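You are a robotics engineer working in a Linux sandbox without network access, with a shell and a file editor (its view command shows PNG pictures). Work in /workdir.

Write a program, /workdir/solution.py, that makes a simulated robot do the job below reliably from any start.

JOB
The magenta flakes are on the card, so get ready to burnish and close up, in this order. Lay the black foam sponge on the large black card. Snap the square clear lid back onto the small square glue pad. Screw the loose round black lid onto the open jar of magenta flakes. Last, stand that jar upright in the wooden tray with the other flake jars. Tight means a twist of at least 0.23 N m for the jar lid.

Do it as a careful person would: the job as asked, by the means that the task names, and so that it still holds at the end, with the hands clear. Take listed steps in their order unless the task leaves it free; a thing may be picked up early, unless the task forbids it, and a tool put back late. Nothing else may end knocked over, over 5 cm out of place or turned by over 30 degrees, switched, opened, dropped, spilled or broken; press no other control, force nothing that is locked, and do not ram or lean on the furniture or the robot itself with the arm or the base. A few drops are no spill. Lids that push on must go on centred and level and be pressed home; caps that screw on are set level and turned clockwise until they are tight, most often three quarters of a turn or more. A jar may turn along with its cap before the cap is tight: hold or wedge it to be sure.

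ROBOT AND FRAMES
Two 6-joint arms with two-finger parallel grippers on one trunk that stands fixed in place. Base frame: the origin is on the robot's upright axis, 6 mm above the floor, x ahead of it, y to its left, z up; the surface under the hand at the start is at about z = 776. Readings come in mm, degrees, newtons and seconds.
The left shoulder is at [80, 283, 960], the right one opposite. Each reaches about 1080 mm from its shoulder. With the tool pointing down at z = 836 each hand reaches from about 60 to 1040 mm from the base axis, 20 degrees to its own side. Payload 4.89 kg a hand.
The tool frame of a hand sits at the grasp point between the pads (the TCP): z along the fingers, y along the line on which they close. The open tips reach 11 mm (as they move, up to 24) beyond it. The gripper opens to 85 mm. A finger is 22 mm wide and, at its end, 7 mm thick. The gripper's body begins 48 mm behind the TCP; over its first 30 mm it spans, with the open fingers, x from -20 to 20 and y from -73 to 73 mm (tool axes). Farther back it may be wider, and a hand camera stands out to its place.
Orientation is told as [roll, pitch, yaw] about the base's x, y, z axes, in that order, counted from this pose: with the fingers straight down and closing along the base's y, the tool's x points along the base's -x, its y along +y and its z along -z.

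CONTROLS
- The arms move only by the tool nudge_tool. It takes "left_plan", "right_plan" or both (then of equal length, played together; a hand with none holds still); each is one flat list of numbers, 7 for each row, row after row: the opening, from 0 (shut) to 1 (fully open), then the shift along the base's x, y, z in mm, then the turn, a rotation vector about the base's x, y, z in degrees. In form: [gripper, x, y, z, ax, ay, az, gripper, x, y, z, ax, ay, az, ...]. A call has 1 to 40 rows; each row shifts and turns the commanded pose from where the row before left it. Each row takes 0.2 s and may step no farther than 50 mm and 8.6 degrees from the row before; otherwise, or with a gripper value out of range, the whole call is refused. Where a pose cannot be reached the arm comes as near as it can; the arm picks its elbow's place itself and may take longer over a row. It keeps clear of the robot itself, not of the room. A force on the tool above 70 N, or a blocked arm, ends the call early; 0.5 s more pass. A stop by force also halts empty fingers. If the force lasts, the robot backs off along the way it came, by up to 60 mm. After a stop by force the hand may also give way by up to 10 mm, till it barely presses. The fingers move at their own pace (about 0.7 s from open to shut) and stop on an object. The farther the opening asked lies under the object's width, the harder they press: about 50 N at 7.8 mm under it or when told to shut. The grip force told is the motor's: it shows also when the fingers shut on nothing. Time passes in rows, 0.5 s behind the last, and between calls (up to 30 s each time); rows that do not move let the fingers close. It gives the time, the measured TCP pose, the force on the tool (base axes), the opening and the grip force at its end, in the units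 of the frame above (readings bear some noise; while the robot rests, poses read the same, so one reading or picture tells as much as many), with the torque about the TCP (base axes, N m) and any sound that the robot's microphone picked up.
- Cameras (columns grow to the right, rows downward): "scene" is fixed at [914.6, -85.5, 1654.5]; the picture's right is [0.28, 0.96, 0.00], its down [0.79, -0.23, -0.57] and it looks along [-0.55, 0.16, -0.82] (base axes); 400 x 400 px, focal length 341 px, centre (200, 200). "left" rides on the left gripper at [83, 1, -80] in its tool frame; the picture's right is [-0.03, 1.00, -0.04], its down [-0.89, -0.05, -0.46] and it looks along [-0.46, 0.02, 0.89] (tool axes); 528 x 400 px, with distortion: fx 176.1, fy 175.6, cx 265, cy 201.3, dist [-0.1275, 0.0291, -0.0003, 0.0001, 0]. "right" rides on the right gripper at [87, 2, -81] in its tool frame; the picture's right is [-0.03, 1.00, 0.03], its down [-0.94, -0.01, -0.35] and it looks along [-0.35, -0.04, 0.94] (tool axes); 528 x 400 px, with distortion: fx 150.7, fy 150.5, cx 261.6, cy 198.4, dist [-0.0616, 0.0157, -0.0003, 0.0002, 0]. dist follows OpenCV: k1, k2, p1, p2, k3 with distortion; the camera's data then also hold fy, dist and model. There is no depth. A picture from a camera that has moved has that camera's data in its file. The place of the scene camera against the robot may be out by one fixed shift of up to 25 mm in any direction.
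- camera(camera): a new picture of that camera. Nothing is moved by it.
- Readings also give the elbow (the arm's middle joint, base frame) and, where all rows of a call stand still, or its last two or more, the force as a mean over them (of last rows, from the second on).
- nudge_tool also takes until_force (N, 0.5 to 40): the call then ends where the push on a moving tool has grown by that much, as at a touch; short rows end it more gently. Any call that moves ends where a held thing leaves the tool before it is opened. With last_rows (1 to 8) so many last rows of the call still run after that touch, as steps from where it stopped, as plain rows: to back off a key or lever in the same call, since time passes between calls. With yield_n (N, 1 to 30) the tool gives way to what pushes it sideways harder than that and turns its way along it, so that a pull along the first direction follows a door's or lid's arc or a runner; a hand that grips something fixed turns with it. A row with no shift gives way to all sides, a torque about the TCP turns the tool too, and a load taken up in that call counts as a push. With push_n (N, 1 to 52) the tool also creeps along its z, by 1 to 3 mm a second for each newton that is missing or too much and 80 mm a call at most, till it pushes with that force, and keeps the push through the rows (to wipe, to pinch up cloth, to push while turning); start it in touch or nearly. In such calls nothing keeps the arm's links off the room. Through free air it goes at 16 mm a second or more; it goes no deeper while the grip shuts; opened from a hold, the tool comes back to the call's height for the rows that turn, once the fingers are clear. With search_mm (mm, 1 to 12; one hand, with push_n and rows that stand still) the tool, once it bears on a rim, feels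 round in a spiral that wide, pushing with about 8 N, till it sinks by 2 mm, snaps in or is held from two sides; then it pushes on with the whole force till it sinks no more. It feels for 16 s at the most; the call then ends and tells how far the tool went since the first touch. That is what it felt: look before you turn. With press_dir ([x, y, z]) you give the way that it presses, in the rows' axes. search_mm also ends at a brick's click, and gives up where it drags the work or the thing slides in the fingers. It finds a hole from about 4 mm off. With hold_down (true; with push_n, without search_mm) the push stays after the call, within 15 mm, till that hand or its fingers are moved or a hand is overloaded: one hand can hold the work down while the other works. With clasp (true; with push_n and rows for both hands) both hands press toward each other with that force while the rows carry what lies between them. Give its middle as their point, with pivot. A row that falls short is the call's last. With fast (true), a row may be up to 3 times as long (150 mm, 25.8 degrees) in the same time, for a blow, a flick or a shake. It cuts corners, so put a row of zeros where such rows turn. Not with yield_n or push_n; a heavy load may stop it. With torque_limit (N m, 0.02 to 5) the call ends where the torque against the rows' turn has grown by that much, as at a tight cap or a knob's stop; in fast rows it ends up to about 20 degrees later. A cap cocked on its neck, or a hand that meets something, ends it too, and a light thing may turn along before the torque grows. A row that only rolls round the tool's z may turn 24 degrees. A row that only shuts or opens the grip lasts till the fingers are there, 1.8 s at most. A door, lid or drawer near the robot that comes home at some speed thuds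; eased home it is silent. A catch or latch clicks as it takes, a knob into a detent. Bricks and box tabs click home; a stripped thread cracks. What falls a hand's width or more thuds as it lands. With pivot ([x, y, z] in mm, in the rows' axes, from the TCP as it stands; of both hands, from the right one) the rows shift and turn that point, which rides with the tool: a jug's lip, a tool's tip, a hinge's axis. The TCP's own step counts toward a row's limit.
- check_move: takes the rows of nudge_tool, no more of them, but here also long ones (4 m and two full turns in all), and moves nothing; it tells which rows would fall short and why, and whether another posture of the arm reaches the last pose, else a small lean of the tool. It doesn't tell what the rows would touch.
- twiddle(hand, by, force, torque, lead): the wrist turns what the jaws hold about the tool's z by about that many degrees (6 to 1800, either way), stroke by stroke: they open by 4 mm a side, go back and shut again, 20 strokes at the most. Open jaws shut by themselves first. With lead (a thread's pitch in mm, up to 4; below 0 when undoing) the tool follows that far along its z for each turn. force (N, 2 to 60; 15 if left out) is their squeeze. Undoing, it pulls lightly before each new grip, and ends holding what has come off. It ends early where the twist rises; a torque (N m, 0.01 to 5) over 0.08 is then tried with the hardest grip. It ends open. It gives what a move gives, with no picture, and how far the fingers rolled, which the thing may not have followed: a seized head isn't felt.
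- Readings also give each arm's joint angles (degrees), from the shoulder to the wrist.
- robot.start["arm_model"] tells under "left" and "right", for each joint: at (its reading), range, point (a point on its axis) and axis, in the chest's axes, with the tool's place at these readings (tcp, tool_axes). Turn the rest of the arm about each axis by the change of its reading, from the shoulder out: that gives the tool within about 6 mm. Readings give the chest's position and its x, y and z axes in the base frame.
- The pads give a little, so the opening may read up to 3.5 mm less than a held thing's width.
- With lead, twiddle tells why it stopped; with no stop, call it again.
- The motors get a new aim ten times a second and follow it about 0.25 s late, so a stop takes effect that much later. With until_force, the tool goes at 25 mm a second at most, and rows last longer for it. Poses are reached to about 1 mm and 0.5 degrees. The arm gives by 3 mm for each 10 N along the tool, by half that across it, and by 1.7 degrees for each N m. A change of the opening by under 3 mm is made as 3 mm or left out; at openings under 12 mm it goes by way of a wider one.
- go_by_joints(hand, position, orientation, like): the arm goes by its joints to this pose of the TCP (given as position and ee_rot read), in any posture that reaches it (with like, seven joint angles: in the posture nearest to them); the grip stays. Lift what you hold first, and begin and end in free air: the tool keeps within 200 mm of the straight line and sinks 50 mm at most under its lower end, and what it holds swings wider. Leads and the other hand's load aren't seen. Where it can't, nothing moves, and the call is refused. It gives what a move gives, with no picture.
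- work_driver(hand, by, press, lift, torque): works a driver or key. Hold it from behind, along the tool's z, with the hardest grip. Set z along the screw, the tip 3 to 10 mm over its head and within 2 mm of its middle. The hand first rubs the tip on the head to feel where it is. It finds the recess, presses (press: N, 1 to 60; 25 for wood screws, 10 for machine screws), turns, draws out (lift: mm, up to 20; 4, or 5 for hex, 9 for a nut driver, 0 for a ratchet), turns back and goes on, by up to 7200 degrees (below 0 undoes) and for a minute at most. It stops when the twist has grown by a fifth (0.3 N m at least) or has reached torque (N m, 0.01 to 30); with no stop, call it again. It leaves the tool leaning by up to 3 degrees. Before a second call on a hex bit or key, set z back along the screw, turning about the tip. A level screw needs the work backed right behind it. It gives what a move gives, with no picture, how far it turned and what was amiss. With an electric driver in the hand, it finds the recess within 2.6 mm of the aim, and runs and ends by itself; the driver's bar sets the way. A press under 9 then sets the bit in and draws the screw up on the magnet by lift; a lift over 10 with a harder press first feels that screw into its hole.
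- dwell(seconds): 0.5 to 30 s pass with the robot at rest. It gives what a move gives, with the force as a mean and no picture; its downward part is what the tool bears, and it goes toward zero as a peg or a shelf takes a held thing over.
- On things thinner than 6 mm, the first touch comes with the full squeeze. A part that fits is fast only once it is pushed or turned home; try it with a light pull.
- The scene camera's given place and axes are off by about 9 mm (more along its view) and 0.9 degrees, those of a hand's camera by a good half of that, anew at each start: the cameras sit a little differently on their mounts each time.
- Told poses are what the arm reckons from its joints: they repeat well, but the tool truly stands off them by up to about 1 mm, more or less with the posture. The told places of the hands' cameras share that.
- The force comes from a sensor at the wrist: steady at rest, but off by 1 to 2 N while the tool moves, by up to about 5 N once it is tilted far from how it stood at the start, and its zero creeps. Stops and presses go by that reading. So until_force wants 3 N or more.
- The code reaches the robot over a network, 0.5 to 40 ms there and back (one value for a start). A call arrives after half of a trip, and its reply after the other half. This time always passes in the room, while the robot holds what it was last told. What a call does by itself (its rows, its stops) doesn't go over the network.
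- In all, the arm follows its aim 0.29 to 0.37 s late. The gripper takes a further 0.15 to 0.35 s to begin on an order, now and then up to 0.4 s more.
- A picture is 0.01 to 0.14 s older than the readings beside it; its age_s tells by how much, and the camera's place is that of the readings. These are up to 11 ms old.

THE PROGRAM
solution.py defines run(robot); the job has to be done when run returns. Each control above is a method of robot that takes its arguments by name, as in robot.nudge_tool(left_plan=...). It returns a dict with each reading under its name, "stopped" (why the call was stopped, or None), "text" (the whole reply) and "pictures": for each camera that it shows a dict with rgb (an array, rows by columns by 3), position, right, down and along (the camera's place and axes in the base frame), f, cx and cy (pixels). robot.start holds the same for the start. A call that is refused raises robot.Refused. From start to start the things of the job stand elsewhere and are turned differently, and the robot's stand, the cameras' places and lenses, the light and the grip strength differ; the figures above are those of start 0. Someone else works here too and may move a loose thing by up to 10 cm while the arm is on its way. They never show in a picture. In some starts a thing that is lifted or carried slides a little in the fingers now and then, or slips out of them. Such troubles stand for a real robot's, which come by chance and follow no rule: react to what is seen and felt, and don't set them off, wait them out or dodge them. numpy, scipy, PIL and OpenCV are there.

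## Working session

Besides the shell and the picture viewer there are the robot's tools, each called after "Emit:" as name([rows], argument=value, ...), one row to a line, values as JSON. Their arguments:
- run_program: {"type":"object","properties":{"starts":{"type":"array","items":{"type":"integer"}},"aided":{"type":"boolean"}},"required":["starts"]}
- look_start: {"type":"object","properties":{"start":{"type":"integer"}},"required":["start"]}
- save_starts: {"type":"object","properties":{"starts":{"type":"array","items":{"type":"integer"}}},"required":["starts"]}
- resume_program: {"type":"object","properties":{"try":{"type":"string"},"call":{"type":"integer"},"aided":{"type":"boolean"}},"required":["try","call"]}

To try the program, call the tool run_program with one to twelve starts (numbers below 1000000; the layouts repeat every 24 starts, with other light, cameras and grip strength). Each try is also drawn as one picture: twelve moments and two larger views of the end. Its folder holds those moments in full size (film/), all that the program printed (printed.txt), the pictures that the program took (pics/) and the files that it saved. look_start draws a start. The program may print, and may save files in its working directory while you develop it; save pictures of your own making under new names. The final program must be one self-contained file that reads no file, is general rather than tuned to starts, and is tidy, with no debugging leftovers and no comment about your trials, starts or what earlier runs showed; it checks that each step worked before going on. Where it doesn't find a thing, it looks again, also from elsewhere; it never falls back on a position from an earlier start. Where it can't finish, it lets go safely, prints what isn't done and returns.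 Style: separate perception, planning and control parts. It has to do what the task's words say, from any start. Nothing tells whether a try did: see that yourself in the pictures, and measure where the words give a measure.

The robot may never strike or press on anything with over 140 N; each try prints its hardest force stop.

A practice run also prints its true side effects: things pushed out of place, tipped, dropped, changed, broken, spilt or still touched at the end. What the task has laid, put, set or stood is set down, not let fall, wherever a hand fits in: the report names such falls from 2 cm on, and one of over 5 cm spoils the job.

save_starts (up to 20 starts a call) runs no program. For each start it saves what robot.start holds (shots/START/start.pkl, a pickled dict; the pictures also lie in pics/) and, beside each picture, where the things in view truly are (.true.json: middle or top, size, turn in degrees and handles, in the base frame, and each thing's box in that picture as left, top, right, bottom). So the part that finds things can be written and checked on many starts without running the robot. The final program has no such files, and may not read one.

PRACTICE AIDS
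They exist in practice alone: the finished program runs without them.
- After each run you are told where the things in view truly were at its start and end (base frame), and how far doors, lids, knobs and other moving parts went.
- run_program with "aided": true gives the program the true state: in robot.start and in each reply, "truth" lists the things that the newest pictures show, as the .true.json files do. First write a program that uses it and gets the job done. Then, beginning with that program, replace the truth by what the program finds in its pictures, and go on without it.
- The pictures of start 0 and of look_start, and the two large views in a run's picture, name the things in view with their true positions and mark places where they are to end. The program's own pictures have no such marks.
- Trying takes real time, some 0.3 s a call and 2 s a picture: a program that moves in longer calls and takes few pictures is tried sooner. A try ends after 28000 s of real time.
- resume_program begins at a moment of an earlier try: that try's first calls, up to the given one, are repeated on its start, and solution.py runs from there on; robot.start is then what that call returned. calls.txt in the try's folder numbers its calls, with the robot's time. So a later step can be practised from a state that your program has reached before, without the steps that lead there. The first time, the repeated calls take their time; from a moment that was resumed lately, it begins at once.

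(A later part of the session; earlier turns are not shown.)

View /workdir/runs/027_start51/film.png

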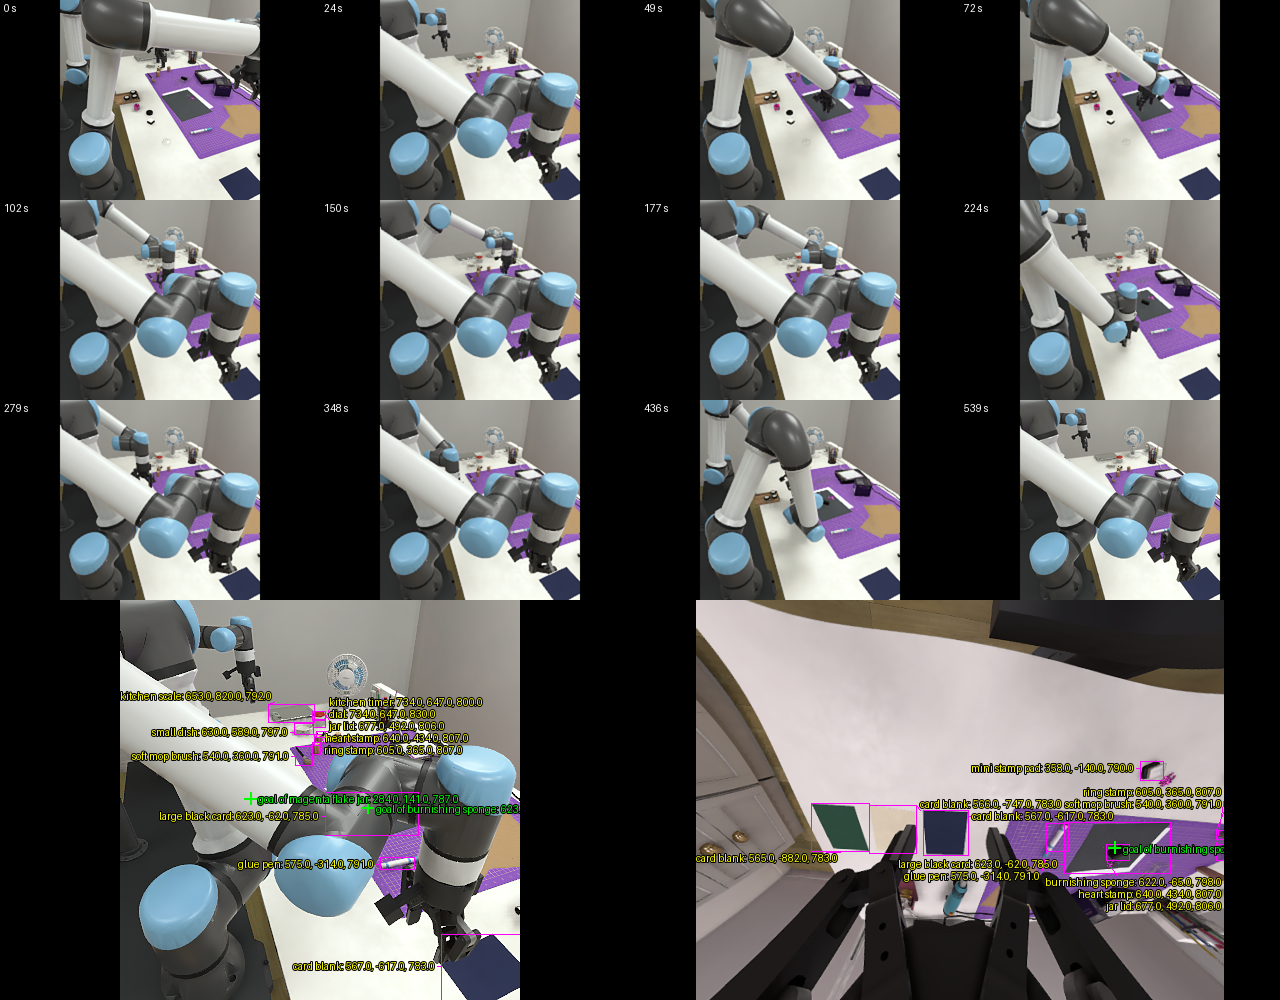

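Emit:
run_program(starts=[20,21,22,23,100,101,102,103,104,105,106,107])

```text
start 20: the program ran to its end; ended at 605 s after 349 calls; force stops 0; side effects: none; picture: runs/028_start20/film.png
truly, at the start (base frame, mm): burnishing sponge middle [826.0, 216.0, 797.0]; large black card middle [669.0, -67.0, 784.0], its own corners [[559.0, 74.0, 784.0], [564.0, -212.0, 784.0], [780.0, -208.0, 784.0], [775.0, 78.0, 784.0]], 100% lying open; mini stamp pad middle [384.0, 14.0, 789.0], turned 17.0 degrees; magenta flake jar middle [318.0, 79.0, 795.0], turned 114.0 degrees; wooden jar tray top [368.0, 423.0, 785.0], turned -40.0 degrees; paper sheet middle [692.0, -38.0, 783.0], its own corners [[579.0, 98.0, 783.0], [588.0, -181.0, 783.0], [804.0, -174.0, 783.0], [795.0, 105.0, 783.0]], 100% lying open; soft mop brush middle [593.0, 356.0, 789.0], turned -11.0 degrees; paper sheet middle [700.0, -39.0, 784.0], its own corners [[588.0, 97.0, 784.0], [597.0, -182.0, 784.0], [813.0, -175.0, 787.0], [804.0, 104.0, 784.0]], 100% lying open; heart stamp middle [679.0, 358.0, 806.0], turned -89.0 degrees; glue pen middle [617.0, -318.0, 790.0], turned -98.0 degrees; pen cap middle [665.0, -326.0, 790.0], turned -98.0 degrees; ring stamp middle [690.0, 286.0, 806.0], turned -38.0 degrees; star stamp middle [733.0, 411.0, 806.0], turned -57.0 degrees; jar lid middle [424.0, -63.0, 787.0], turned -94.0 degrees; jar lid middle [729.0, 473.0, 805.0], turned -128.0 degrees; jar lid middle [385.0, 444.0, 809.0], turned -57.0 degrees
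truly, at the end (base frame, mm): burnishing sponge middle [672.0, -65.0, 797.0]; large black card middle [669.0, -67.0, 784.0], its own corners [[559.0, 74.0, 784.0], [564.0, -212.0, 784.0], [780.0, -208.0, 784.0], [775.0, 78.0, 784.0]], 100% lying open; mini stamp pad middle [383.0, 14.0, 789.0], turned 17.0 degrees; wooden jar tray top [368.0, 423.0, 785.0], turned -40.0 degrees; jar lid middle [345.0, 477.0, 809.0], turned -82.0 degrees; jar lid middle [385.0, 444.0, 809.0], turned -57.0 degrees; jar lid middle [311.0, 436.0, 809.0], turned -7.0 degrees; wooden jar tray middle [368.0, 423.0, 790.0], turned -40.0 degrees; card blank middle [604.0, -621.0, 782.0], its own corners [[530.0, -568.0, 782.0], [529.0, -673.0, 782.0], [677.0, -674.0, 782.0], [678.0, -569.0, 782.0]], 100% lying open; card blank middle [601.0, -751.0, 782.0], its own corners [[534.0, -689.0, 782.0], [520.0, -793.0, 782.0], [667.0, -813.0, 782.0], [681.0, -709.0, 782.0]], 100% lying open; soft mop brush middle [593.0, 356.0, 789.0], turned -11.0 degrees; jar lid middle [729.0, 473.0, 805.0], turned -128.0 degrees; glue pen middle [617.0, -318.0, 790.0], turned -98.0 degrees; card blank middle [597.0, -886.0, 782.0], its own corners [[525.0, -831.0, 782.0], [522.0, -936.0, 782.0], [670.0, -941.0, 782.0], [673.0, -836.0, 782.0]], 100% lying open; heart stamp middle [679.0, 358.0, 806.0], turned -89.0 degrees; star stamp middle [733.0, 411.0, 806.0], turned -57.0 degrees
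truly, parts that move: window box lid turns from 0 (shut) to 170 (open) degrees: -0 at the start, -0 to -0 on the way, -0 at the end; box dust tab turns from 95 (shut) to 0 (open) degrees: 0 at the start, 0 to 0 on the way, 0 at the end; box flap turns from 0 (shut) to 150 (open) degrees: 88 at the start, 88 to 88 on the way, 88 at the end; dial turns from 0 (shut) to 355 (open) degrees: 0 at the start, 0 to 0 on the way, 0 at the end; kitchen scale tare button slides from 0 (shut) to 2 (open) mm: -0 at the start, -0 to -0 on the way, -0 at the end
Done: look over the bench.
Done: lay the sponge on the card.
Done: snap the clear lid onto the glue pad.
Trouble while trying to screw the black lid onto the jar: the fingers do not lie flat on the shut jar.
Trouble while trying to screw the black lid onto the jar: the fingers do not lie flat on the shut jar.
Trouble while trying to screw the black lid onto the jar: the fingers do not lie flat on the shut jar.
Trouble while trying to screw the black lid onto the jar: the fingers do not lie flat on the shut jar.
Trouble while trying to screw the black lid onto the jar: the fingers do not lie flat on the shut jar.
Trouble while trying to screw the black lid onto the jar: the fingers do not lie flat on the shut jar.
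Not done: screw the black lid onto the jar; stand the jar in the tray

start 21: the program ran to its end; ended at 544 s after 298 calls; force stops 0; side effects: none; picture: runs/028_start21/film.png
truly, at the start (base frame, mm): burnishing sponge middle [736.0, 318.0, 789.0]; large black card middle [617.0, 18.0, 776.0], its own corners [[489.0, 143.0, 776.0], [532.0, -140.0, 776.0], [745.0, -107.0, 776.0], [703.0, 175.0, 776.0]], 100% lying open; mini stamp pad middle [474.0, -304.0, 781.0], turned -178.0 degrees; magenta flake jar middle [315.0, -89.0, 787.0], turned -110.0 degrees; wooden jar tray top [263.0, 316.0, 777.0], turned 96.0 degrees; ring stamp middle [582.0, 373.0, 798.0], turned -91.0 degrees; glue pen middle [598.0, -238.0, 781.0], turned -91.0 degrees; soft mop brush middle [488.0, 428.0, 781.0], turned -165.0 degrees; jar lid middle [295.0, 268.0, 800.0], turned 129.0 degrees; pen cap middle [647.0, -239.0, 782.0], turned -91.0 degrees; pad lid middle [396.0, -243.0, 779.0], turned -65.0 degrees; heart stamp middle [564.0, 458.0, 798.0], turned -80.0 degrees; green flake jar middle [295.0, 268.0, 791.0], turned 129.0 degrees; blister tray middle [729.0, 315.0, 784.0], turned -74.0 degrees; star stamp middle [667.0, 440.0, 798.0], turned -31.0 degrees; jar lid middle [242.0, 262.0, 800.0], turned 54.0 degrees
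truly, at the end (base frame, mm): burnishing sponge middle [618.0, 19.0, 789.0]; large black card middle [617.0, 18.0, 776.0], its own corners [[489.0, 143.0, 776.0], [532.0, -140.0, 776.0], [745.0, -107.0, 776.0], [703.0, 175.0, 776.0]], 100% lying open; mini stamp pad middle [474.0, -304.0, 781.0], turned -178.0 degrees; wooden jar tray top [263.0, 316.0, 777.0], turned 96.0 degrees; heart stamp middle [564.0, 458.0, 798.0], turned -80.0 degrees; soft mop brush middle [488.0, 428.0, 781.0], turned -165.0 degrees; card blank middle [625.0, -540.0, 773.0], its own corners [[545.0, -497.0, 773.0], [557.0, -601.0, 773.0], [704.0, -583.0, 773.0], [692.0, -479.0, 773.0]], 100% lying open; card blank middle [638.0, -669.0, 773.0], its own corners [[565.0, -617.0, 773.0], [564.0, -722.0, 773.0], [712.0, -722.0, 773.0], [713.0, -617.0, 773.0]], 100% lying open; jar lid middle [271.0, 356.0, 801.0], turned -100.0 degrees; ring stamp middle [582.0, 373.0, 798.0], turned -91.0 degrees; star stamp middle [667.0, 440.0, 798.0], turned -31.0 degrees; pad lid middle [474.0, -304.0, 785.0], turned -88.0 degrees; wooden jar tray middle [263.0, 316.0, 782.0], turned 96.0 degrees; jar lid middle [236.0, 313.0, 800.0], turned 79.0 degrees; card blank middle [652.0, -804.0, 773.0], its own corners [[573.0, -759.0, 773.0], [584.0, -863.0, 773.0], [731.0, -848.0, 773.0], [721.0, -744.0, 773.0]], 100% lying open; jar lid middle [295.0, 268.0, 800.0], turned 129.0 degrees
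truly, parts that move: window box lid turns from 0 (shut) to 170 (open) degrees: -0 at the start, -0 to -0 on the way, -0 at the end; box dust tab turns from 95 (shut) to 0 (open) degrees: 0 at the start, 0 to 0 on the way, 0 at the end; box flap turns from 0 (shut) to 150 (open) degrees: 88 at the start, 88 to 88 on the way, 88 at the end; kitchen scale tare button slides from 0 (shut) to 2 (open) mm: -0 at the start, -0 to -0 on the way, -0 at the end; dial turns from 0 (shut) to 355 (open) degrees: 0 at the start, 0 to 0 on the way, 0 at the end; heat tool switch slides from 0 (shut) to 14 (open) mm: 0 at the start, 0 to 0 on the way, 0 at the end; embosser lever turns from -14 (shut) to 1 (open) degrees: -14 at the start, -14 to -14 on the way, -14 at the end
Done: look over the bench.
Done: lay the sponge on the card.
Done: snap the clear lid onto the glue pad.
The jar's lid is turned to 0.40 N m.
Done: screw the black lid onto the jar.
Done: stand the jar in the tray.
The job is done.

start 22: the program ran to its end; ended at 564 s after 319 calls; force stops 0; side effects: none; picture: runs/028_start22/film.png
truly, at the start (base frame, mm): burnishing sponge middle [781.0, 350.0, 796.0]; large black card middle [661.0, 50.0, 783.0], its own corners [[534.0, 176.0, 783.0], [575.0, -107.0, 783.0], [789.0, -76.0, 783.0], [748.0, 207.0, 783.0]], 100% lying open; mini stamp pad middle [417.0, -148.0, 787.0], turned -91.0 degrees; magenta flake jar middle [387.0, 169.0, 793.0], turned -91.0 degrees; wooden jar tray top [358.0, 437.0, 784.0], turned -151.0 degrees; jar lid middle [416.0, 438.0, 807.0], turned 167.0 degrees; soft mop brush middle [532.0, 461.0, 788.0], turned -3.0 degrees; ring stamp middle [616.0, 426.0, 804.0], turned -65.0 degrees;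 jar lid middle [371.0, 413.0, 807.0], turned -168.0 degrees; gold flake jar middle [416.0, 438.0, 797.0], turned 167.0 degrees; jar lid middle [390.0, 485.0, 807.0], turned -118.0 degrees; silver flake jar middle [371.0, 413.0, 797.0], turned -168.0 degrees; glue pen middle [641.0, -205.0, 788.0], turned -91.0 degrees; heart stamp middle [619.0, 524.0, 804.0], turned -132.0 degrees; wooden jar tray middle [358.0, 437.0, 789.0], turned -151.0 degrees; pen cap middle [689.0, -207.0, 789.0], turned -91.0 degrees
truly, at the end (base frame, mm): burnishing sponge middle [661.0, 50.0, 796.0]; large black card middle [661.0, 50.0, 783.0], its own corners [[534.0, 176.0, 783.0], [575.0, -107.0, 783.0], [789.0, -76.0, 783.0], [748.0, 207.0, 783.0]], 100% lying open; mini stamp pad middle [461.0, -88.0, 787.0], turned -94.0 degrees; wooden jar tray top [358.0, 437.0, 784.0], turned -151.0 degrees; jar lid middle [390.0, 485.0, 807.0], turned -118.0 degrees; jar lid middle [416.0, 438.0, 807.0], turned 167.0 degrees; jar lid middle [371.0, 413.0, 807.0], turned -168.0 degrees; jar lid middle [317.0, 429.0, 807.0], turned -80.0 degrees; wooden jar tray middle [358.0, 437.0, 789.0], turned -151.0 degrees; soft mop brush middle [532.0, 461.0, 788.0], turned -3.0 degrees; small dish middle [599.0, 694.0, 795.0], turned -109.0 degrees; heart stamp middle [619.0, 524.0, 804.0], turned -132.0 degrees; jar lid middle [645.0, 600.0, 803.0], turned -28.0 degrees; empty jar middle [645.0, 600.0, 793.0], turned -28.0 degrees; ring stamp middle [616.0, 426.0, 804.0], turned -65.0 degrees; card blank middle [678.0, -637.0, 780.0], its own corners [[605.0, -584.0, 780.0], [604.0, -689.0, 780.0], [752.0, -690.0, 780.0], [753.0, -585.0, 780.0]], 100% lying open
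truly, parts that move: window box lid turns from 0 (shut) to 170 (open) degrees: -0 at the start, -0 to -0 on the way, -0 at the end; box flap turns from 0 (shut) to 150 (open) degrees: 88 at the start, 88 to 88 on the way, 88 at the end; box dust tab turns from 95 (shut) to 0 (open) degrees: -0 at the start, -0 to -0 on the way, -0 at the end; kitchen scale tare button slides from 0 (shut) to 2 (open) mm: -0 at the start, -0 to -0 on the way, -0 at the end; heat tool switch slides from 0 (shut) to 14 (open) mm: 0 at the start, 0 to 0 on the way, 0 at the end
Done: look over the bench.
Done: lay the sponge on the card.
Done: snap the clear lid onto the glue pad.
The jar's lid is turned to 0.42 N m.
Done: screw the black lid onto the jar.
Done: stand the jar in the tray.
The job is done.

start 23: the program ran to its end; ended at 531 s after 298 calls; force stops 0; side effects: none; picture: runs/028_start23/film.png
truly, at the start (base frame, mm): burnishing sponge middle [771.0, 303.0, 794.0]; large black card middle [641.0, 8.0, 781.0], its own corners [[518.0, 138.0, 781.0], [549.0, -146.0, 780.0], [763.0, -122.0, 781.0], [732.0, 162.0, 781.0]], 100% lying open; mini stamp pad middle [327.0, -93.0, 785.0], turned 118.0 degrees; magenta flake jar middle [452.0, -78.0, 791.0], turned 146.0 degrees; wooden jar tray top [359.0, 325.0, 782.0], turned 136.0 degrees; glue pen middle [611.0, -246.0, 786.0], turned -93.0 degrees; ring stamp middle [634.0, 377.0, 802.0], turned -97.0 degrees; heart stamp middle [651.0, 430.0, 802.0], turned -49.0 degrees; pen cap middle [659.0, -250.0, 787.0], turned -93.0 degrees; pad lid middle [408.0, -245.0, 784.0], turned -39.0 degrees; soft mop brush middle [528.0, 423.0, 786.0], turned -168.0 degrees; jar lid middle [396.0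, -10.0, 783.0], turned -88.0 degrees; star stamp middle [746.0, 413.0, 802.0], turned -127.0 degrees; paper sheet middle [660.0, 39.0, 780.0], its own corners [[536.0, 164.0, 780.0], [570.0, -113.0, 780.0], [784.0, -86.0, 780.0], [750.0, 191.0, 780.0]], 100% lying open; paper sheet middle [669.0, 39.0, 780.0], its own corners [[545.0, 164.0, 780.0], [579.0, -113.0, 780.0], [793.0, -86.0, 783.0], [759.0, 191.0, 781.0]], 100% lying open; jar lid middle [415.0, 308.0, 805.0], turned 169.0 degrees
truly, at the end (base frame, mm): burnishing sponge middle [642.0, 7.0, 794.0]; large black card middle [641.0, 8.0, 781.0], its own corners [[518.0, 138.0, 781.0], [549.0, -146.0, 780.0], [763.0, -122.0, 781.0], [732.0, 162.0, 781.0]], 100% lying open; mini stamp pad middle [331.0, -93.0, 785.0], turned 118.0 degrees; wooden jar tray top [359.0, 325.0, 782.0], turned 136.0 degrees; small dish middle [608.0, 651.0, 793.0], turned -103.0 degrees; jar lid middle [341.0, 361.0, 805.0], turned -107.0 degrees; card blank middle [625.0, -550.0, 778.0], its own corners [[547.0, -503.0, 778.0], [555.0, -608.0, 778.0], [703.0, -596.0, 778.0], [694.0, -491.0, 778.0]], 100% lying open; soft mop brush middle [528.0, 423.0, 786.0], turned -168.0 degrees; card blank middle [633.0, -679.0, 778.0], its own corners [[562.0, -624.0, 778.0], [557.0, -729.0, 778.0], [705.0, -735.0, 778.0], [709.0, -630.0, 778.0]], 100% lying open; jar lid middle [415.0, 308.0, 805.0], turned 169.0 degrees; wooden jar tray middle [359.0, 325.0, 787.0], turned 136.0 degrees; jar lid middle [340.0, 306.0, 805.0], turned 119.0 degrees; heart stamp middle [651.0, 430.0, 802.0], turned -49.0 degrees; ring stamp middle [634.0, 377.0, 802.0], turned -97.0 degrees; jar lid middle [378.0, 270.0, 805.0], turned 94.0 degrees;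 card blank middle [642.0, -814.0, 778.0], its own corners [[565.0, -766.0, 778.0], [571.0, -871.0, 778.0], [719.0, -862.0, 778.0], [712.0, -757.0, 778.0]], 100% lying open
truly, parts that move: window box lid turns from 0 (shut) to 170 (open) degrees: -0 at the start, -0 to -0 on the way, -0 at the end; box dust tab turns from 95 (shut) to 0 (open) degrees: -0 at the start, -0 to -0 on the way, -0 at the end; box flap turns from 0 (shut) to 150 (open) degrees: 88 at the start, 88 to 88 on the way, 88 at the end; kitchen scale tare button slides from 0 (shut) to 2 (open) mm: -0 at the start, -0 to -0 on the way, -0 at the end; heat tool switch slides from 0 (shut) to 14 (open) mm: 0 at the start, 0 to 0 on the way, 0 at the end; dial turns from 0 (shut) to 355 (open) degrees: 0 at the start, 0 to 0 on the way, 0 at the end
Done: look over the bench.
Done: lay the sponge on the card.
Done: snap the clear lid onto the glue pad.
The jar's lid is turned to 0.39 N m.
Done: screw the black lid onto the jar.
Done: stand the jar in the tray.
The job is done.

start 100: the program ran to its end; ended at 546 s after 303 calls; force stops 0; side effects: none; picture: runs/028_start100/film.png
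truly, at the start (base frame, mm): burnishing sponge middle [759.0, 296.0, 805.0]; large black card middle [628.0, 0.0, 792.0], its own corners [[505.0, 131.0, 792.0], [536.0, -153.0, 792.0], [751.0, -130.0, 792.0], [720.0, 154.0, 792.0]], 100% lying open; mini stamp pad middle [360.0, 34.0, 796.0], turned 179.0 degrees; magenta flake jar middle [455.0, -24.0, 802.0], turned 101.0 degrees; wooden jar tray top [337.0, 225.0, 793.0], turned -110.0 degrees; heart stamp middle [620.0, 419.0, 813.0], turned -101.0 degrees; ring stamp middle [604.0, 362.0, 813.0], turned -93.0 degrees; star stamp middle [677.0, 469.0, 813.0], turned -111.0 degrees; jar lid middle [615.0, 547.0, 812.0], turned -22.0 degrees; soft mop brush middle [514.0, 415.0, 797.0], turned -6.0 degrees; glue pen middle [598.0, -254.0, 797.0], turned -93.0 degrees; empty jar middle [615.0, 547.0, 802.0], turned -22.0 degrees; pen cap middle [646.0, -258.0, 798.0], turned -93.0 degrees; paper sheet middle [647.0, 31.0, 791.0], its own corners [[523.0, 157.0, 791.0], [557.0, -121.0, 791.0], [772.0, -94.0, 791.0], [738.0, 183.0, 791.0]], 100% lying open; paper sheet middle [656.0, 31.0, 792.0], its own corners [[532.0, 156.0, 791.0], [566.0, -121.0, 791.0], [781.0, -94.0, 794.0], [747.0, 183.0, 792.0]], 100% lying open; jar lid middle [383.0, -18.0, 794.0], turned -89.0 degrees
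truly, at the end (base frame, mm): burnishing sponge middle [630.0, 2.0, 805.0]; large black card middle [628.0, 0.0, 792.0], its own corners [[505.0, 131.0, 792.0], [536.0, -153.0, 792.0], [751.0, -130.0, 792.0], [720.0, 154.0, 792.0]], 100% lying open; mini stamp pad middle [360.0, 35.0, 796.0], turned -180.0 degrees; wooden jar tray top [338.0, 224.0, 793.0], turned -110.0 degrees; small dish middle [588.0, 644.0, 804.0], turned -127.0 degrees; jar lid middle [615.0, 547.0, 812.0], turned -22.0 degrees; card blank middle [611.0, -557.0, 789.0], its own corners [[534.0, -511.0, 789.0], [542.0, -615.0, 789.0], [689.0, -604.0, 789.0], [681.0, -499.0, 789.0]], 100% lying open; soft mop brush middle [514.0, 415.0, 797.0], turned -6.0 degrees; card blank middle [620.0, -687.0, 789.0], its own corners [[548.0, -631.0, 789.0], [543.0, -736.0, 789.0], [691.0, -743.0, 789.0], [696.0, -638.0, 789.0]], 100% lying open; heart stamp middle [620.0, 419.0, 813.0], turned -101.0 degrees; star stamp middle [677.0, 469.0, 813.0], turned -111.0 degrees; ring stamp middle [604.0, 362.0, 813.0], turned -93.0 degrees; jar lid middle [330.0, 283.0, 816.0], turned -77.0 degrees; card blank middle [628.0, -822.0, 789.0], its own corners [[551.0, -774.0, 789.0], [557.0, -879.0, 789.0], [705.0, -870.0, 789.0], [699.0, -765.0, 789.0]], 100% lying open; jar lid middle [381.0, 264.0, 816.0], turned -152.0 degrees; jar lid middle [363.0, 215.0, 816.0], turned -127.0 degrees
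truly, parts that move: window box lid turns from 0 (shut) to 170 (open) degrees: -0 at the start, -0 to -0 on the way, -0 at the end; box flap turns from 0 (shut) to 150 (open) degrees: 88 at the start, 88 to 88 on the way, 88 at the end; box dust tab turns from 95 (shut) to 0 (open) degrees: 0 at the start, 0 to 0 on the way, 0 at the end; kitchen scale tare button slides from 0 (shut) to 2 (open) mm: -0 at the start, -0 to -0 on the way, -0 at the end; dial turns from 0 (shut) to 355 (open) degrees: 0 at the start, 0 to 0 on the way, 0 at the end; heat tool switch slides from 0 (shut) to 14 (open) mm: 0 at the start, 0 to 0 on the way, 0 at the end
Done: look over the bench.
Done: lay the sponge on the card.
Done: snap the clear lid onto the glue pad.
The jar's lid is turned to 0.38 N m.
Done: screw the black lid onto the jar.
Done: stand the jar in the tray.
The job is done.

start 101: the program ran to its end; ended at 509 s after 293 calls; force stops 0; side effects: none; picture: runs/028_start101/film.png
truly, at the start (base frame, mm): burnishing sponge middle [853.0, 232.0, 800.0]; large black card middle [685.0, -44.0, 787.0], its own corners [[580.0, 101.0, 787.0], [574.0, -185.0, 786.0], [790.0, -190.0, 787.0], [796.0, 96.0, 787.0]], 100% lying open; mini stamp pad middle [297.0, -154.0, 791.0], turned -82.0 degrees; magenta flake jar middle [528.0, 39.0, 797.0], turned 37.0 degrees; wooden jar tray top [474.0, 254.0, 788.0], turned -168.0 degrees; pen cap middle [670.0, -303.0, 793.0], turned -101.0 degrees; glue pen middle [623.0, -293.0, 792.0], turned -101.0 degrees; jar lid middle [530.0, 239.0, 811.0], turned 150.0 degrees; ring stamp middle [706.0, 345.0, 808.0], turned -35.0 degrees; jar lid middle [519.0, 291.0, 811.0], turned -135.0 degrees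; small non-stick sheet middle [828.0, -341.0, 786.0], its own corners [[875.0, -257.0, 786.0], [736.0, -313.0, 786.0], [781.0, -425.0, 786.0], [920.0, -368.0, 786.0]], 100% lying open; soft mop brush middle [626.0, 382.0, 792.0], turned -13.0 degrees; jar lid middle [480.0, 227.0, 811.0], turned 175.0 degrees; heart stamp middle [704.0, 417.0, 808.0], turned -76.0 degrees; blister tray middle [846.0, 229.0, 795.0], turned -84.0 degrees; wooden jar tray middle [474.0, 254.0, 793.0], turned -168.0 degrees
truly, at the end (base frame, mm): burnishing sponge middle [684.0, -46.0, 800.0]; large black card middle [685.0, -44.0, 787.0], its own corners [[580.0, 101.0, 787.0], [574.0, -185.0, 786.0], [790.0, -190.0, 787.0], [796.0, 96.0, 787.0]], 100% lying open; mini stamp pad middle [297.0, -154.0, 791.0], turned -83.0 degrees; wooden jar tray top [474.0, 254.0, 788.0], turned -168.0 degrees; card blank middle [597.0, -595.0, 784.0], its own corners [[526.0, -539.0, 784.0], [520.0, -644.0, 784.0], [668.0, -651.0, 784.0], [674.0, -547.0, 784.0]], 100% lying open; card blank middle [589.0, -725.0, 784.0], its own corners [[525.0, -660.0, 784.0], [507.0, -764.0, 784.0], [652.0, -789.0, 784.0], [671.0, -686.0, 784.0]], 100% lying open; jar lid middle [519.0, 291.0, 811.0], turned -135.0 degrees; card blank middle [579.0, -860.0, 784.0], its own corners [[509.0, -802.0, 784.0], [502.0, -907.0, 784.0], [650.0, -917.0, 784.0], [657.0, -812.0, 784.0]], 100% lying open; small dish middle [731.0, 605.0, 799.0], turned -127.0 degrees; soft mop brush middle [626.0, 382.0, 792.0], turned -13.0 degrees; jar lid middle [432.0, 259.0, 811.0], turned -99.0 degrees; wooden jar tray middle [474.0, 254.0, 793.0], turned -168.0 degrees; jar lid middle [766.0, 514.0, 807.0], turned -146.0 degrees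; jar lid middle [480.0, 227.0, 811.0], turned 175.0 degrees; jar lid middle [531.0, 239.0, 811.0], turned 150.0 degrees; glue pen middle [623.0, -293.0, 792.0], turned -101.0 degrees
truly, parts that move: window box lid turns from 0 (shut) to 170 (open) degrees: -0 at the start, -0 to -0 on the way, -0 at the end; box dust tab turns from 95 (shut) to 0 (open) degrees: 0 at the start, 0 to 0 on the way, 0 at the end; box flap turns from 0 (shut) to 150 (open) degrees: 88 at the start, 88 to 88 on the way, 88 at the end; kitchen scale tare button slides from 0 (shut) to 2 (open) mm: -0 at the start, -0 to -0 on the way, -0 at the end; heat tool switch slides from 0 (shut) to 14 (open) mm: 0 at the start, 0 to 0 on the way, 0 at the end
Done: look over the bench.
Done: lay the sponge on the card.
Done: snap the clear lid onto the glue pad.
The jar's lid is turned to 0.40 N m.
Done: screw the black lid onto the jar.
Done: stand the jar in the tray.
The job is done.

start 102: the program ran to its end; ended at 518 s after 298 calls; force stops 0; side effects: none; picture: runs/028_start102/film.png
truly, at the start (base frame, mm): burnishing sponge middle [768.0, 227.0, 805.0]; large black card middle [612.0, -56.0, 793.0], its own corners [[502.0, 85.0, 792.0], [507.0, -201.0, 792.0], [723.0, -196.0, 793.0], [717.0, 90.0, 793.0]], 100% lying open; mini stamp pad middle [311.0, -44.0, 797.0], turned 86.0 degrees; magenta flake jar middle [454.0, 18.0, 803.0], turned 43.0 degrees; wooden jar tray top [308.0, 397.0, 794.0], turned -142.0 degrees; glue pen middle [561.0, -306.0, 798.0], turned -98.0 degrees; pen cap middle [608.0, -314.0, 798.0], turned -98.0 degrees; ring stamp middle [590.0, 361.0, 814.0], turned -101.0 degrees; soft mop brush middle [535.0, 368.0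, 798.0], turned -11.0 degrees; heart stamp middle [664.0, 354.0, 814.0], turned -165.0 degrees; paper sheet middle [635.0, -27.0, 792.0], its own corners [[522.0, 109.0, 792.0], [532.0, -170.0, 792.0], [748.0, -162.0, 792.0], [737.0, 117.0, 792.0]], 100% lying open; paper sheet middle [644.0, -28.0, 792.0], its own corners [[531.0, 108.0, 792.0], [541.0, -171.0, 792.0], [756.0, -163.0, 795.0], [746.0, 116.0, 792.0]], 100% lying open; pad lid middle [352.0, -284.0, 796.0], turned -100.0 degrees; small non-stick sheet middle [768.0, -346.0, 792.0], its own corners [[812.0, -260.0, 792.0], [675.0, -322.0, 792.0], [725.0, -432.0, 792.0], [861.0, -369.0, 792.0]], 100% lying open; jar lid middle [367.0, -53.0, 795.0], turned -94.0 degrees; blister tray middle [761.0, 225.0, 801.0], turned -82.0 degrees
truly, at the end (base frame, mm): burnishing sponge middle [612.0, -60.0, 805.0]; large black card middle [612.0, -56.0, 793.0], its own corners [[502.0, 85.0, 792.0], [507.0, -201.0, 792.0], [723.0, -196.0, 793.0], [717.0, 90.0, 793.0]], 100% lying open; mini stamp pad middle [312.0, -43.0, 797.0], turned 86.0 degrees; wooden jar tray top [308.0, 397.0, 794.0], turned -142.0 degrees; jar lid middle [333.0, 450.0, 817.0], turned -109.0 degrees; card blank middle [548.0, -610.0, 790.0], its own corners [[474.0, -557.0, 790.0], [473.0, -662.0, 790.0], [621.0, -663.0, 790.0], [622.0, -558.0, 790.0]], 100% lying open; jar lid middle [366.0, 407.0, 817.0], turned 176.0 degrees; card blank middle [545.0, -740.0, 790.0], its own corners [[478.0, -678.0, 790.0], [465.0, -782.0, 790.0], [611.0, -801.0, 790.0], [625.0, -697.0, 790.0]], 100% lying open; jar lid middle [325.0, 376.0, 817.0], turned -159.0 degrees; small dish middle [628.0, 591.0, 804.0], turned -65.0 degrees; wooden jar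 tray middle [308.0, 397.0, 799.0], turned -142.0 degrees; jar lid middle [270.0, 384.0, 817.0], turned -90.0 degrees; jar lid middle [650.0, 496.0, 813.0], turned -51.0 degrees; empty jar middle [650.0, 496.0, 803.0], turned -51.0 degrees; soft mop brush middle [535.0, 368.0, 798.0], turned -11.0 degrees; ring stamp middle [590.0, 361.0, 814.0], turned -101.0 degrees
truly, parts that move: window box lid turns from 0 (shut) to 170 (open) degrees: -0 at the start, -0 to -0 on the way, -0 at the end; box dust tab turns from 95 (shut) to 0 (open) degrees: 0 at the start, 0 to 0 on the way, 0 at the end; box flap turns from 0 (shut) to 150 (open) degrees: 88 at the start, 88 to 88 on the way, 88 at the end; kitchen scale tare button slides from 0 (shut) to 2 (open) mm: -0 at the start, -0 to -0 on the way, -0 at the end; heat tool switch slides from 0 (shut) to 14 (open) mm: 0 at the start, 0 to 0 on the way, 0 at the end; dial turns from 0 (shut) to 355 (open) degrees: 0 at the start, 0 to 0 on the way, 0 at the end
Done: look over the bench.
Done: lay the sponge on the card.
Done: snap the clear lid onto the glue pad.
The jar's lid is turned to 0.39 N m.
Done: screw the black lid onto the jar.
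Done: stand the jar in the tray.
The job is done.

start 103: the program ran to its end; ended at 543 s after 298 calls; force stops 0; side effects: none; picture: runs/028_start103/film.png
truly, at the start (base frame, mm): burnishing sponge middle [755.0, 283.0, 799.0]; large black card middle [633.0, -16.0, 786.0], its own corners [[507.0, 110.0, 786.0], [546.0, -173.0, 786.0], [760.0, -143.0, 787.0], [721.0, 140.0, 787.0]], 100% lying open; mini stamp pad middle [461.0, -354.0, 791.0], turned -133.0 degrees; magenta flake jar middle [262.0, 113.0, 797.0], turned 67.0 degrees; wooden jar tray top [335.0, 224.0, 788.0], turned 158.0 degrees; ring stamp middle [613.0, 375.0, 808.0], turned -33.0 degrees; star stamp middle [698.0, 367.0, 808.0], turned -57.0 degrees; blister tray middle [748.0, 280.0, 795.0], turned -75.0 degrees; soft mop brush middle [509.0, 395.0, 791.0], turned -166.0 degrees; heart stamp middle [683.0, 449.0, 808.0], turned -122.0 degrees; glue pen middle [612.0, -271.0, 792.0], turned -91.0 degrees; jar lid middle [394.0, 230.0, 811.0], turned -169.0 degrees; pad lid middle [396.0, -294.0, 790.0], turned -63.0 degrees; green flake jar middle [394.0, 230.0, 801.0], turned -169.0 degrees; pen cap middle [660.0, -274.0, 792.0], turned -91.0 degrees; paper sheet middle [652.0, 15.0, 786.0], its own corners [[524.0, 137.0, 786.0], [567.0, -139.0, 786.0], [780.0, -106.0, 786.0], [737.0, 170.0, 786.0]], 100% lying open
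truly, at the end (base frame, mm): burnishing sponge middle [635.0, -16.0, 799.0]; large black card middle [634.0, -16.0, 786.0], its own corners [[507.0, 110.0, 786.0], [546.0, -173.0, 786.0], [760.0, -143.0, 787.0], [721.0, 140.0, 787.0]], 100% lying open; mini stamp pad middle [462.0, -353.0, 791.0], turned -132.0 degrees; wooden jar tray top [336.0, 224.0, 788.0], turned 158.0 degrees; small dish middle [564.0, 630.0, 798.0], turned -69.0 degrees; jar lid middle [604.0, 540.0, 807.0], turned -100.0 degrees; card blank middle [635.0, -574.0, 784.0], its own corners [[556.0, -530.0, 784.0], [567.0, -634.0, 784.0], [714.0, -618.0, 784.0], [703.0, -514.0, 784.0]], 100% lying open; pad lid middle [462.0, -353.0, 796.0], turned -132.0 degrees; soft mop brush middle [509.0, 395.0, 791.0], turned -166.0 degrees; card blank middle [647.0, -704.0, 784.0], its own corners [[574.0, -650.0, 784.0], [572.0, -755.0, 784.0], [720.0, -757.0, 784.0], [722.0, -652.0, 784.0]], 100% lying open; kitchen timer middle [676.0, 719.0, 801.0], turned -76.0 degrees; ring stamp middle [613.0, 375.0, 808.0], turned -33.0 degrees; kitchen scale middle [595.0, 837.0, 793.0], turned -67.0 degrees; heart stamp middle [683.0, 449.0, 808.0], turned -122.0 degrees; jar lid middle [305.0, 250.0, 811.0], turned -96.0 degrees; card blank middle [660.0, -838.0, 784.0], its own corners [[581.0, -792.0, 784.0], [591.0, -897.0, 784.0], [738.0, -884.0, 784.0], [729.0, -779.0, 784.0]], 100% lying open
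truly, parts that move: window box lid turns from 0 (shut) to 170 (open) degrees: -0 at the start, -0 to -0 on the way, -0 at the end; box dust tab turns from 95 (shut) to 0 (open) degrees: 0 at the start, 0 to 0 on the way, 0 at the end; box flap turns from 0 (shut) to 150 (open) degrees: 88 at the start, 88 to 88 on the way, 88 at the end; kitchen scale tare button slides from 0 (shut) to 2 (open) mm: -0 at the start, -0 to -0 on the way, -0 at the end; dial turns from 0 (shut) to 355 (open) degrees: 0 at the start, 0 to 0 on the way, 0 at the end; heat tool switch slides from 0 (shut) to 14 (open) mm: 0 at the start, 0 to 0 on the way, 0 at the end
Done: look over the bench.
Done: lay the sponge on the card.
Done: snap the clear lid onto the glue pad.
The jar's lid is turned to 0.38 N m.
Done: screw the black lid onto the jar.
Done: stand the jar in the tray.
The job is done.

start 104: the program ran to its end; ended at 544 s after 299 calls; force stops 0; side effects: none; picture: runs/028_start104/film.png
truly, at the start (base frame, mm): burnishing sponge middle [969.0, 105.0, 795.0]; large black card middle [807.0, -175.0, 782.0], its own corners [[699.0, -31.0, 782.0], [699.0, -317.0, 781.0], [915.0, -318.0, 782.0], [915.0, -32.0, 782.0]], 100% lying open; mini stamp pad middle [501.0, -287.0, 786.0], turned -86.0 degrees; magenta flake jar middle [590.0, 202.0, 792.0], turned -156.0 degrees; wooden jar tray top [593.0, 364.0, 783.0], turned -27.0 degrees; glue pen middle [750.0, -424.0, 787.0], turned -99.0 degrees; pad lid middle [531.0, -410.0, 785.0], turned -55.0 degrees; pen cap middle [798.0, -433.0, 787.0], turned -99.0 degrees; jar lid middle [535.0, 363.0, 806.0], turned 6.0 degrees; soft mop brush middle [741.0, 250.0, 787.0], turned -174.0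 degrees; jar lid middle [605.0, 388.0, 806.0], turned -44.0 degrees; wooden jar tray middle [593.0, 364.0, 788.0], turned -27.0 degrees; jar lid middle [559.0, 411.0, 806.0], turned -69.0 degrees; jar lid middle [562.0, -166.0, 784.0], turned -95.0 degrees; ring stamp middle [828.0, 213.0, 803.0], turned -64.0 degrees; paper sheet middle [830.0, -146.0, 781.0], its own corners [[720.0, -8.0, 781.0], [724.0, -287.0, 781.0], [940.0, -284.0, 781.0], [936.0, -5.0, 781.0]], 100% lying open
truly, at the end (base frame, mm): burnishing sponge middle [810.0, -172.0, 795.0]; large black card middle [807.0, -175.0, 782.0], its own corners [[699.0, -31.0, 782.0], [699.0, -317.0, 781.0], [915.0, -318.0, 782.0], [915.0, -32.0, 782.0]], 100% lying open; mini stamp pad middle [500.0, -287.0, 786.0], turned -86.0 degrees; wooden jar tray top [593.0, 364.0, 783.0], turned -27.0 degrees; jar lid middle [559.0, 411.0, 806.0], turned -69.0 degrees; jar lid middle [535.0, 363.0, 806.0], turned 6.0 degrees; jar lid middle [605.0, 388.0, 806.0], turned -44.0 degrees; wooden jar tray middle [593.0, 364.0, 788.0], turned -27.0 degrees; pad lid middle [500.0, -287.0, 791.0], turned 4.0 degrees; jar lid middle [623.0, 335.0, 806.0], turned -70.0 degrees; card blank middle [731.0, -727.0, 779.0], its own corners [[658.0, -672.0, 779.0], [655.0, -777.0, 779.0], [803.0, -782.0, 779.0], [806.0, -677.0, 779.0]], 100% lying open; glue pen middle [750.0, -424.0, 787.0], turned -99.0 degrees
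truly, parts that move: box dust tab turns from 95 (shut) to 0 (open) degrees: 0 at the start, 0 to 0 on the way, 0 at the end; dial turns from 0 (shut) to 355 (open) degrees: 0 at the start, 0 to 0 on the way, 0 at the end; window box lid turns from 0 (shut) to 170 (open) degrees: -0 at the start, -0 to -0 on the way, -0 at the end; box flap turns from 0 (shut) to 150 (open) degrees: 88 at the start, 88 to 88 on the way, 88 at the end
Done: look over the bench.
Done: lay the sponge on the card.
Done: snap the clear lid onto the glue pad.
The jar's lid is turned to 0.40 N m.
Done: screw the black lid onto the jar.
Done: stand the jar in the tray.
The job is done.

start 105: the program ran to its end; ended at 533 s after 296 calls; force stops 0; side effects: none; picture: runs/028_start105/film.png
truly, at the start (base frame, mm): burnishing sponge middle [733.0, 256.0, 797.0]; large black card middle [591.0, -34.0, 784.0], its own corners [[473.0, 101.0, 784.0], [493.0, -184.0, 784.0], [708.0, -170.0, 785.0], [689.0, 116.0, 784.0]], 100% lying open; mini stamp pad middle [434.0, -92.0, 789.0], turned 32.0 degrees; magenta flake jar middle [263.0, -8.0, 795.0], turned -142.0 degrees; wooden jar tray top [281.0, 134.0, 785.0], turned 11.0 degrees; pen cap middle [599.0, -293.0, 790.0], turned -95.0 degrees; glue pen middle [551.0, -287.0, 790.0], turned -95.0 degrees; ring stamp middle [573.0, 307.0, 806.0], turned -33.0 degrees; paper sheet middle [611.0, -4.0, 784.0], its own corners [[492.0, 126.0, 784.0], [516.0, -153.0, 784.0], [731.0, -134.0, 784.0], [707.0, 144.0, 784.0]], 100% lying open; small non-stick sheet middle [760.0, -317.0, 784.0], its own corners [[799.0, -229.0, 784.0], [666.0, -298.0, 784.0], [721.0, -404.0, 784.0], [854.0, -336.0, 784.0]], 100%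 lying open; paper sheet middle [620.0, -5.0, 784.0], its own corners [[501.0, 125.0, 784.0], [525.0, -153.0, 784.0], [740.0, -135.0, 787.0], [716.0, 143.0, 784.0]], 100% lying open; soft mop brush middle [493.0, 385.0, 790.0], turned -8.0 degrees; blister tray middle [726.0, 253.0, 792.0], turned -79.0 degrees; jar lid middle [276.0, 160.0, 809.0], turned -6.0 degrees; heart stamp middle [568.0, 416.0, 806.0], turned -127.0 degrees; pad lid middle [336.0, -294.0, 788.0], turned -31.0 degrees
truly, at the end (base frame, mm): burnishing sponge middle [593.0, -34.0, 797.0]; large black card middle [591.0, -34.0, 784.0], its own corners [[473.0, 101.0, 784.0], [493.0, -184.0, 784.0], [708.0, -170.0, 785.0], [689.0, 116.0, 784.0]], 100% lying open; mini stamp pad middle [435.0, -92.0, 789.0], turned 31.0 degrees; wooden jar tray top [281.0, 134.0, 785.0], turned 11.0 degrees; card blank middle [553.0, -591.0, 782.0], its own corners [[477.0, -541.0, 782.0], [481.0, -646.0, 782.0], [629.0, -640.0, 782.0], [625.0, -536.0, 782.0]], 100% lying open; small dish middle [571.0, 609.0, 796.0], turned -112.0 degrees; card blank middle [556.0, -721.0, 782.0], its own corners [[487.0, -662.0, 782.0], [478.0, -767.0, 782.0], [625.0, -779.0, 782.0], [634.0, -675.0, 782.0]], 100% lying open; jar lid middle [623.0, 526.0, 805.0], turned -87.0 degrees; heart stamp middle [568.0, 416.0, 806.0], turned -127.0 degrees; soft mop brush middle [493.0, 385.0, 790.0], turned -8.0 degrees; kitchen timer middle [673.0, 689.0, 799.0], turned -89.0 degrees; card blank middle [559.0, -856.0, 782.0], its own corners [[484.0, -805.0, 782.0], [486.0, -910.0, 782.0], [634.0, -907.0, 782.0], [632.0, -802.0, 782.0]], 100% lying open; kitchen scale middle [592.0, 849.0, 790.0], turned -88.0 degrees; star stamp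 middle [702.0, 456.0, 806.0], turned -101.0 degrees; ring stamp middle [573.0, 307.0, 806.0], turned -33.0 degrees; glue pen middle [551.0, -287.0, 790.0], turned -95.0 degrees
truly, parts that move: window box lid turns from 0 (shut) to 170 (open) degrees: -0 at the start, -0 to -0 on the way, -0 at the end; box dust tab turns from 95 (shut) to 0 (open) degrees: -0 at the start, -0 to -0 on the way, -0 at the end; box flap turns from 0 (shut) to 150 (open) degrees: 88 at the start, 88 to 88 on the way, 88 at the end; kitchen scale tare button slides from 0 (shut) to 2 (open) mm: -0 at the start, -0 to -0 on the way, -0 at the end; dial turns from 0 (shut) to 355 (open) degrees: 0 at the start, 0 to 0 on the way, 0 at the end; heat tool switch slides from 0 (shut) to 14 (open) mm: 0 at the start, 0 to 0 on the way, 0 at the end
Done: look over the bench.
Done: lay the sponge on the card.
Done: snap the clear lid onto the glue pad.
The jar's lid is turned to 0.39 N m.
Done: screw the black lid onto the jar.
Done: stand the jar in the tray.
The job is done.

start 106: the program ran to its end; ended at 533 s after 301 calls; force stops 0; side effects: none; picture: runs/028_start106/film.png
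truly, at the start (base frame, mm): burnishing sponge middle [789.0, 223.0, 791.0]; large black card middle [644.0, -66.0, 779.0], its own corners [[528.0, 71.0, 778.0], [544.0, -215.0, 778.0], [760.0, -202.0, 779.0], [743.0, 83.0, 779.0]], 100% lying open; mini stamp pad middle [401.0, -366.0, 783.0], turned 54.0 degrees; magenta flake jar middle [481.0, -122.0, 789.0], turned 103.0 degrees; wooden jar tray top [436.0, 270.0, 780.0], turned 68.0 degrees; glue pen middle [601.0, -318.0, 784.0], turned -96.0 degrees; ring stamp middle [640.0, 292.0, 800.0], turned -74.0 degrees; pad lid middle [400.0, -306.0, 782.0], turned -118.0 degrees; jar lid middle [398.0, -72.0, 781.0], turned -91.0 degrees; pen cap middle [649.0, -325.0, 784.0], turned -96.0 degrees; jar lid middle [442.0, 211.0, 803.0], turned 101.0 degrees; soft mop brush middle [551.0, 354.0, 784.0], turned -8.0 degrees; paper sheet middle [665.0, -36.0, 778.0], its own corners [[547.0, 95.0, 778.0], [567.0, -183.0, 778.0], [783.0, -167.0, 778.0], [762.0, 111.0, 778.0]], 100% lying open; paper sheet middle [674.0, -37.0, 778.0], its own corners [[556.0, 95.0, 778.0], [576.0, -184.0, 778.0], [792.0, -168.0, 781.0], [771.0, 110.0, 778.0]], 100% lying open; heart stamp middle [698.0, 357.0, 800.0], turned -121.0 degrees; jar lid middle [411.0, 280.0, 803.0], turned 51.0 degrees
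truly, at the end (base frame, mm): burnishing sponge middle [642.0, -64.0, 791.0]; large black card middle [644.0, -66.0, 779.0], its own corners [[528.0, 71.0, 778.0], [544.0, -215.0, 778.0], [760.0, -202.0, 779.0], [743.0, 83.0, 779.0]], 100% lying open; mini stamp pad middle [401.0, -365.0, 783.0], turned 54.0 degrees; wooden jar tray top [436.0, 270.0, 780.0], turned 68.0 degrees; card blank middle [600.0, -622.0, 776.0], its own corners [[524.0, -571.0, 776.0], [527.0, -676.0, 776.0], [675.0, -672.0, 776.0], [672.0, -567.0, 776.0]], 100% lying open; small dish middle [621.0, 568.0, 790.0], turned -126.0 degrees; pad lid middle [401.0, -365.0, 788.0], turned -126.0 degrees; card blank middle [602.0, -752.0, 776.0], its own corners [[533.0, -693.0, 776.0], [523.0, -797.0, 776.0], [670.0, -811.0, 776.0], [680.0, -707.0, 776.0]], 100% lying open; jar lid middle [666.0, 475.0, 799.0], turned -104.0 degrees; jar lid middle [462.0, 302.0, 803.0], turned -108.0 degrees; jar lid middle [411.0, 280.0, 803.0], turned 51.0 degrees; soft mop brush middle [551.0, 354.0, 784.0], turned -8.0 degrees; wooden jar tray middle [436.0, 270.0, 785.0], turned 68.0 degrees; glue pen middle [601.0, -318.0, 784.0], turned -96.0 degrees; card blank middle [603.0, -887.0, 776.0], its own corners [[529.0, -835.0, 776.0], [530.0, -940.0, 776.0], [678.0, -939.0, 776.0], [677.0, -834.0, 776.0]], 100% lying open; jar lid middle [392.0, 231.0, 803.0], turned 26.0 degrees
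truly, parts that move: box dust tab turns from 95 (shut) to 0 (open) degrees: -0 at the start, -0 to -0 on the way, -0 at the end; window box lid turns from 0 (shut) to 170 (open) degrees: -0 at the start, -0 to -0 on the way, -0 at the end; box flap turns from 0 (shut) to 150 (open) degrees: 88 at the start, 88 to 88 on the way, 88 at the end; kitchen scale tare button slides from 0 (shut) to 2 (open) mm: -0 at the start, -0 to -0 on the way, -0 at the end; dial turns from 0 (shut) to 355 (open) degrees: 0 at the start, 0 to 0 on the way, 0 at the end; heat tool switch slides from 0 (shut) to 14 (open) mm: 0 at the start, 0 to 0 on the way, 0 at the end; embosser lever turns from -14 (shut) to 1 (open) degrees: -14 at the start, -14 to -14 on the way, -14 at the end
Done: look over the bench.
Done: lay the sponge on the card.
Done: snap the clear lid onto the glue pad.
The jar's lid is turned to 0.39 N m.
Done: screw the black lid onto the jar.
Done: stand the jar in the tray.
The job is done.

start 107: the program ran to its end; ended at 641 s after 382 calls; force stops 0; side effects: none; picture: runs/028_start107/film.png
truly, at the start (base frame, mm): burnishing sponge middle [815.0, 260.0, 791.0]; large black card middle [658.0, -22.0, 778.0], its own corners [[548.0, 119.0, 778.0], [552.0, -167.0, 777.0], [768.0, -164.0, 778.0], [764.0, 122.0, 778.0]], 100% lying open; mini stamp pad middle [323.0, -222.0, 782.0], turned 6.0 degrees; magenta flake jar middle [478.0, 273.0, 788.0], turned 30.0 degrees; wooden jar tray top [334.0, 126.0, 779.0], turned -96.0 degrees; pen cap middle [652.0, -281.0, 783.0], turned -99.0 degrees; glue pen middle [604.0, -273.0, 783.0], turned -99.0 degrees; jar lid middle [366.0, 175.0, 802.0], turned -138.0 degrees; jar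 lid middle [361.0, 123.0, 802.0], turned -113.0 degrees; soft mop brush middle [585.0, 402.0, 783.0], turned -174.0 degrees; jar lid middle [312.0, 181.0, 802.0], turned -63.0 degrees; ring stamp middle [682.0, 335.0, 799.0], turned -114.0 degrees; small non-stick sheet middle [812.0, -313.0, 777.0], its own corners [[856.0, -228.0, 777.0], [719.0, -289.0, 777.0], [768.0, -399.0, 777.0], [905.0, -337.0, 777.0]], 100% lying open; wooden jar tray middle [334.0, 126.0, 784.0], turned -96.0 degrees; paper sheet middle [689.0, 6.0, 777.0], its own corners [[577.0, 142.0, 777.0], [585.0, -137.0, 777.0], [801.0, -130.0, 780.0], [793.0, 148.0, 777.0]], 100% lying open; paper sheet middle [680.0, 7.0, 777.0], its own corners [[568.0, 143.0, 777.0], [576.0, -136.0, 777.0], [792.0, -130.0, 777.0], [784.0, 150.0, 777.0]], 100% lying open
truly, at the end (base frame, mm): burnishing sponge middle [660.0, -22.0, 791.0]; large black card middle [658.0, -22.0, 778.0], its own corners [[548.0, 119.0, 778.0], [552.0, -167.0, 777.0], [768.0, -164.0, 778.0], [764.0, 122.0, 778.0]], 100% lying open; mini stamp pad middle [324.0, -222.0, 782.0], turned 6.0 degrees; wooden jar tray top [334.0, 126.0, 779.0], turned -96.0 degrees; card blank middle [590.0, -576.0, 775.0], its own corners [[517.0, -522.0, 775.0], [515.0, -627.0, 775.0], [663.0, -629.0, 775.0], [665.0, -524.0, 775.0]], 100% lying open; card blank middle [586.0, -706.0, 775.0], its own corners [[520.0, -644.0, 775.0], [506.0, -748.0, 775.0], [652.0, -768.0, 775.0], [667.0, -664.0, 775.0]], 100% lying open; small dish middle [668.0, 614.0, 789.0], turned -143.0 degrees; soft mop brush middle [585.0, 402.0, 783.0], turned -174.0 degrees; jar lid middle [697.0, 528.0, 798.0], turned -120.0 degrees; card blank middle [582.0, -841.0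, 775.0], its own corners [[510.0, -786.0, 775.0], [507.0, -891.0, 775.0], [654.0, -896.0, 775.0], [658.0, -791.0, 775.0]], 100% lying open; heart stamp middle [680.0, 439.0, 799.0], turned -116.0 degrees; kitchen scale middle [676.0, 843.0, 784.0], turned -54.0 degrees; ring stamp middle [682.0, 335.0, 799.0], turned -114.0 degrees; glue pen middle [604.0, -273.0, 783.0], turned -99.0 degrees; pad lid middle [324.0, -222.0, 787.0], turned -84.0 degrees; kitchen timer middle [779.0, 742.0, 792.0], turned -116.0 degrees
truly, parts that move: window box lid turns from 0 (shut) to 170 (open) degrees: -0 at the start, -0 to -0 on the way, -0 at the end; box flap turns from 0 (shut) to 150 (open) degrees: 88 at the start, 88 to 88 on the way, 88 at the end; box dust tab turns from 95 (shut) to 0 (open) degrees: -0 at the start, -0 to -0 on the way, -0 at the end; kitchen scale tare button slides from 0 (shut) to 2 (open) mm: -0 at the start, -0 to -0 on the way, -0 at the end; heat tool switch slides from 0 (shut) to 14 (open) mm: 0 at the start, 0 to 0 on the way, 0 at the end; embosser lever turns from -14 (shut) to 1 (open) degrees: -14 at the start, -14 to -14 on the way, -14 at the end; dial turns from 0 (shut) to 355 (open) degrees: 0 at the start, 0 to 0 on the way, 0 at the end
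Done: look over the bench.
Done: lay the sponge on the card.
Done: snap the clear lid onto the glue pad.
The jar's lid is turned to 0.38 N m.
Done: screw the black lid onto the jar.
Done: stand the jar in the tray.
The job is done.

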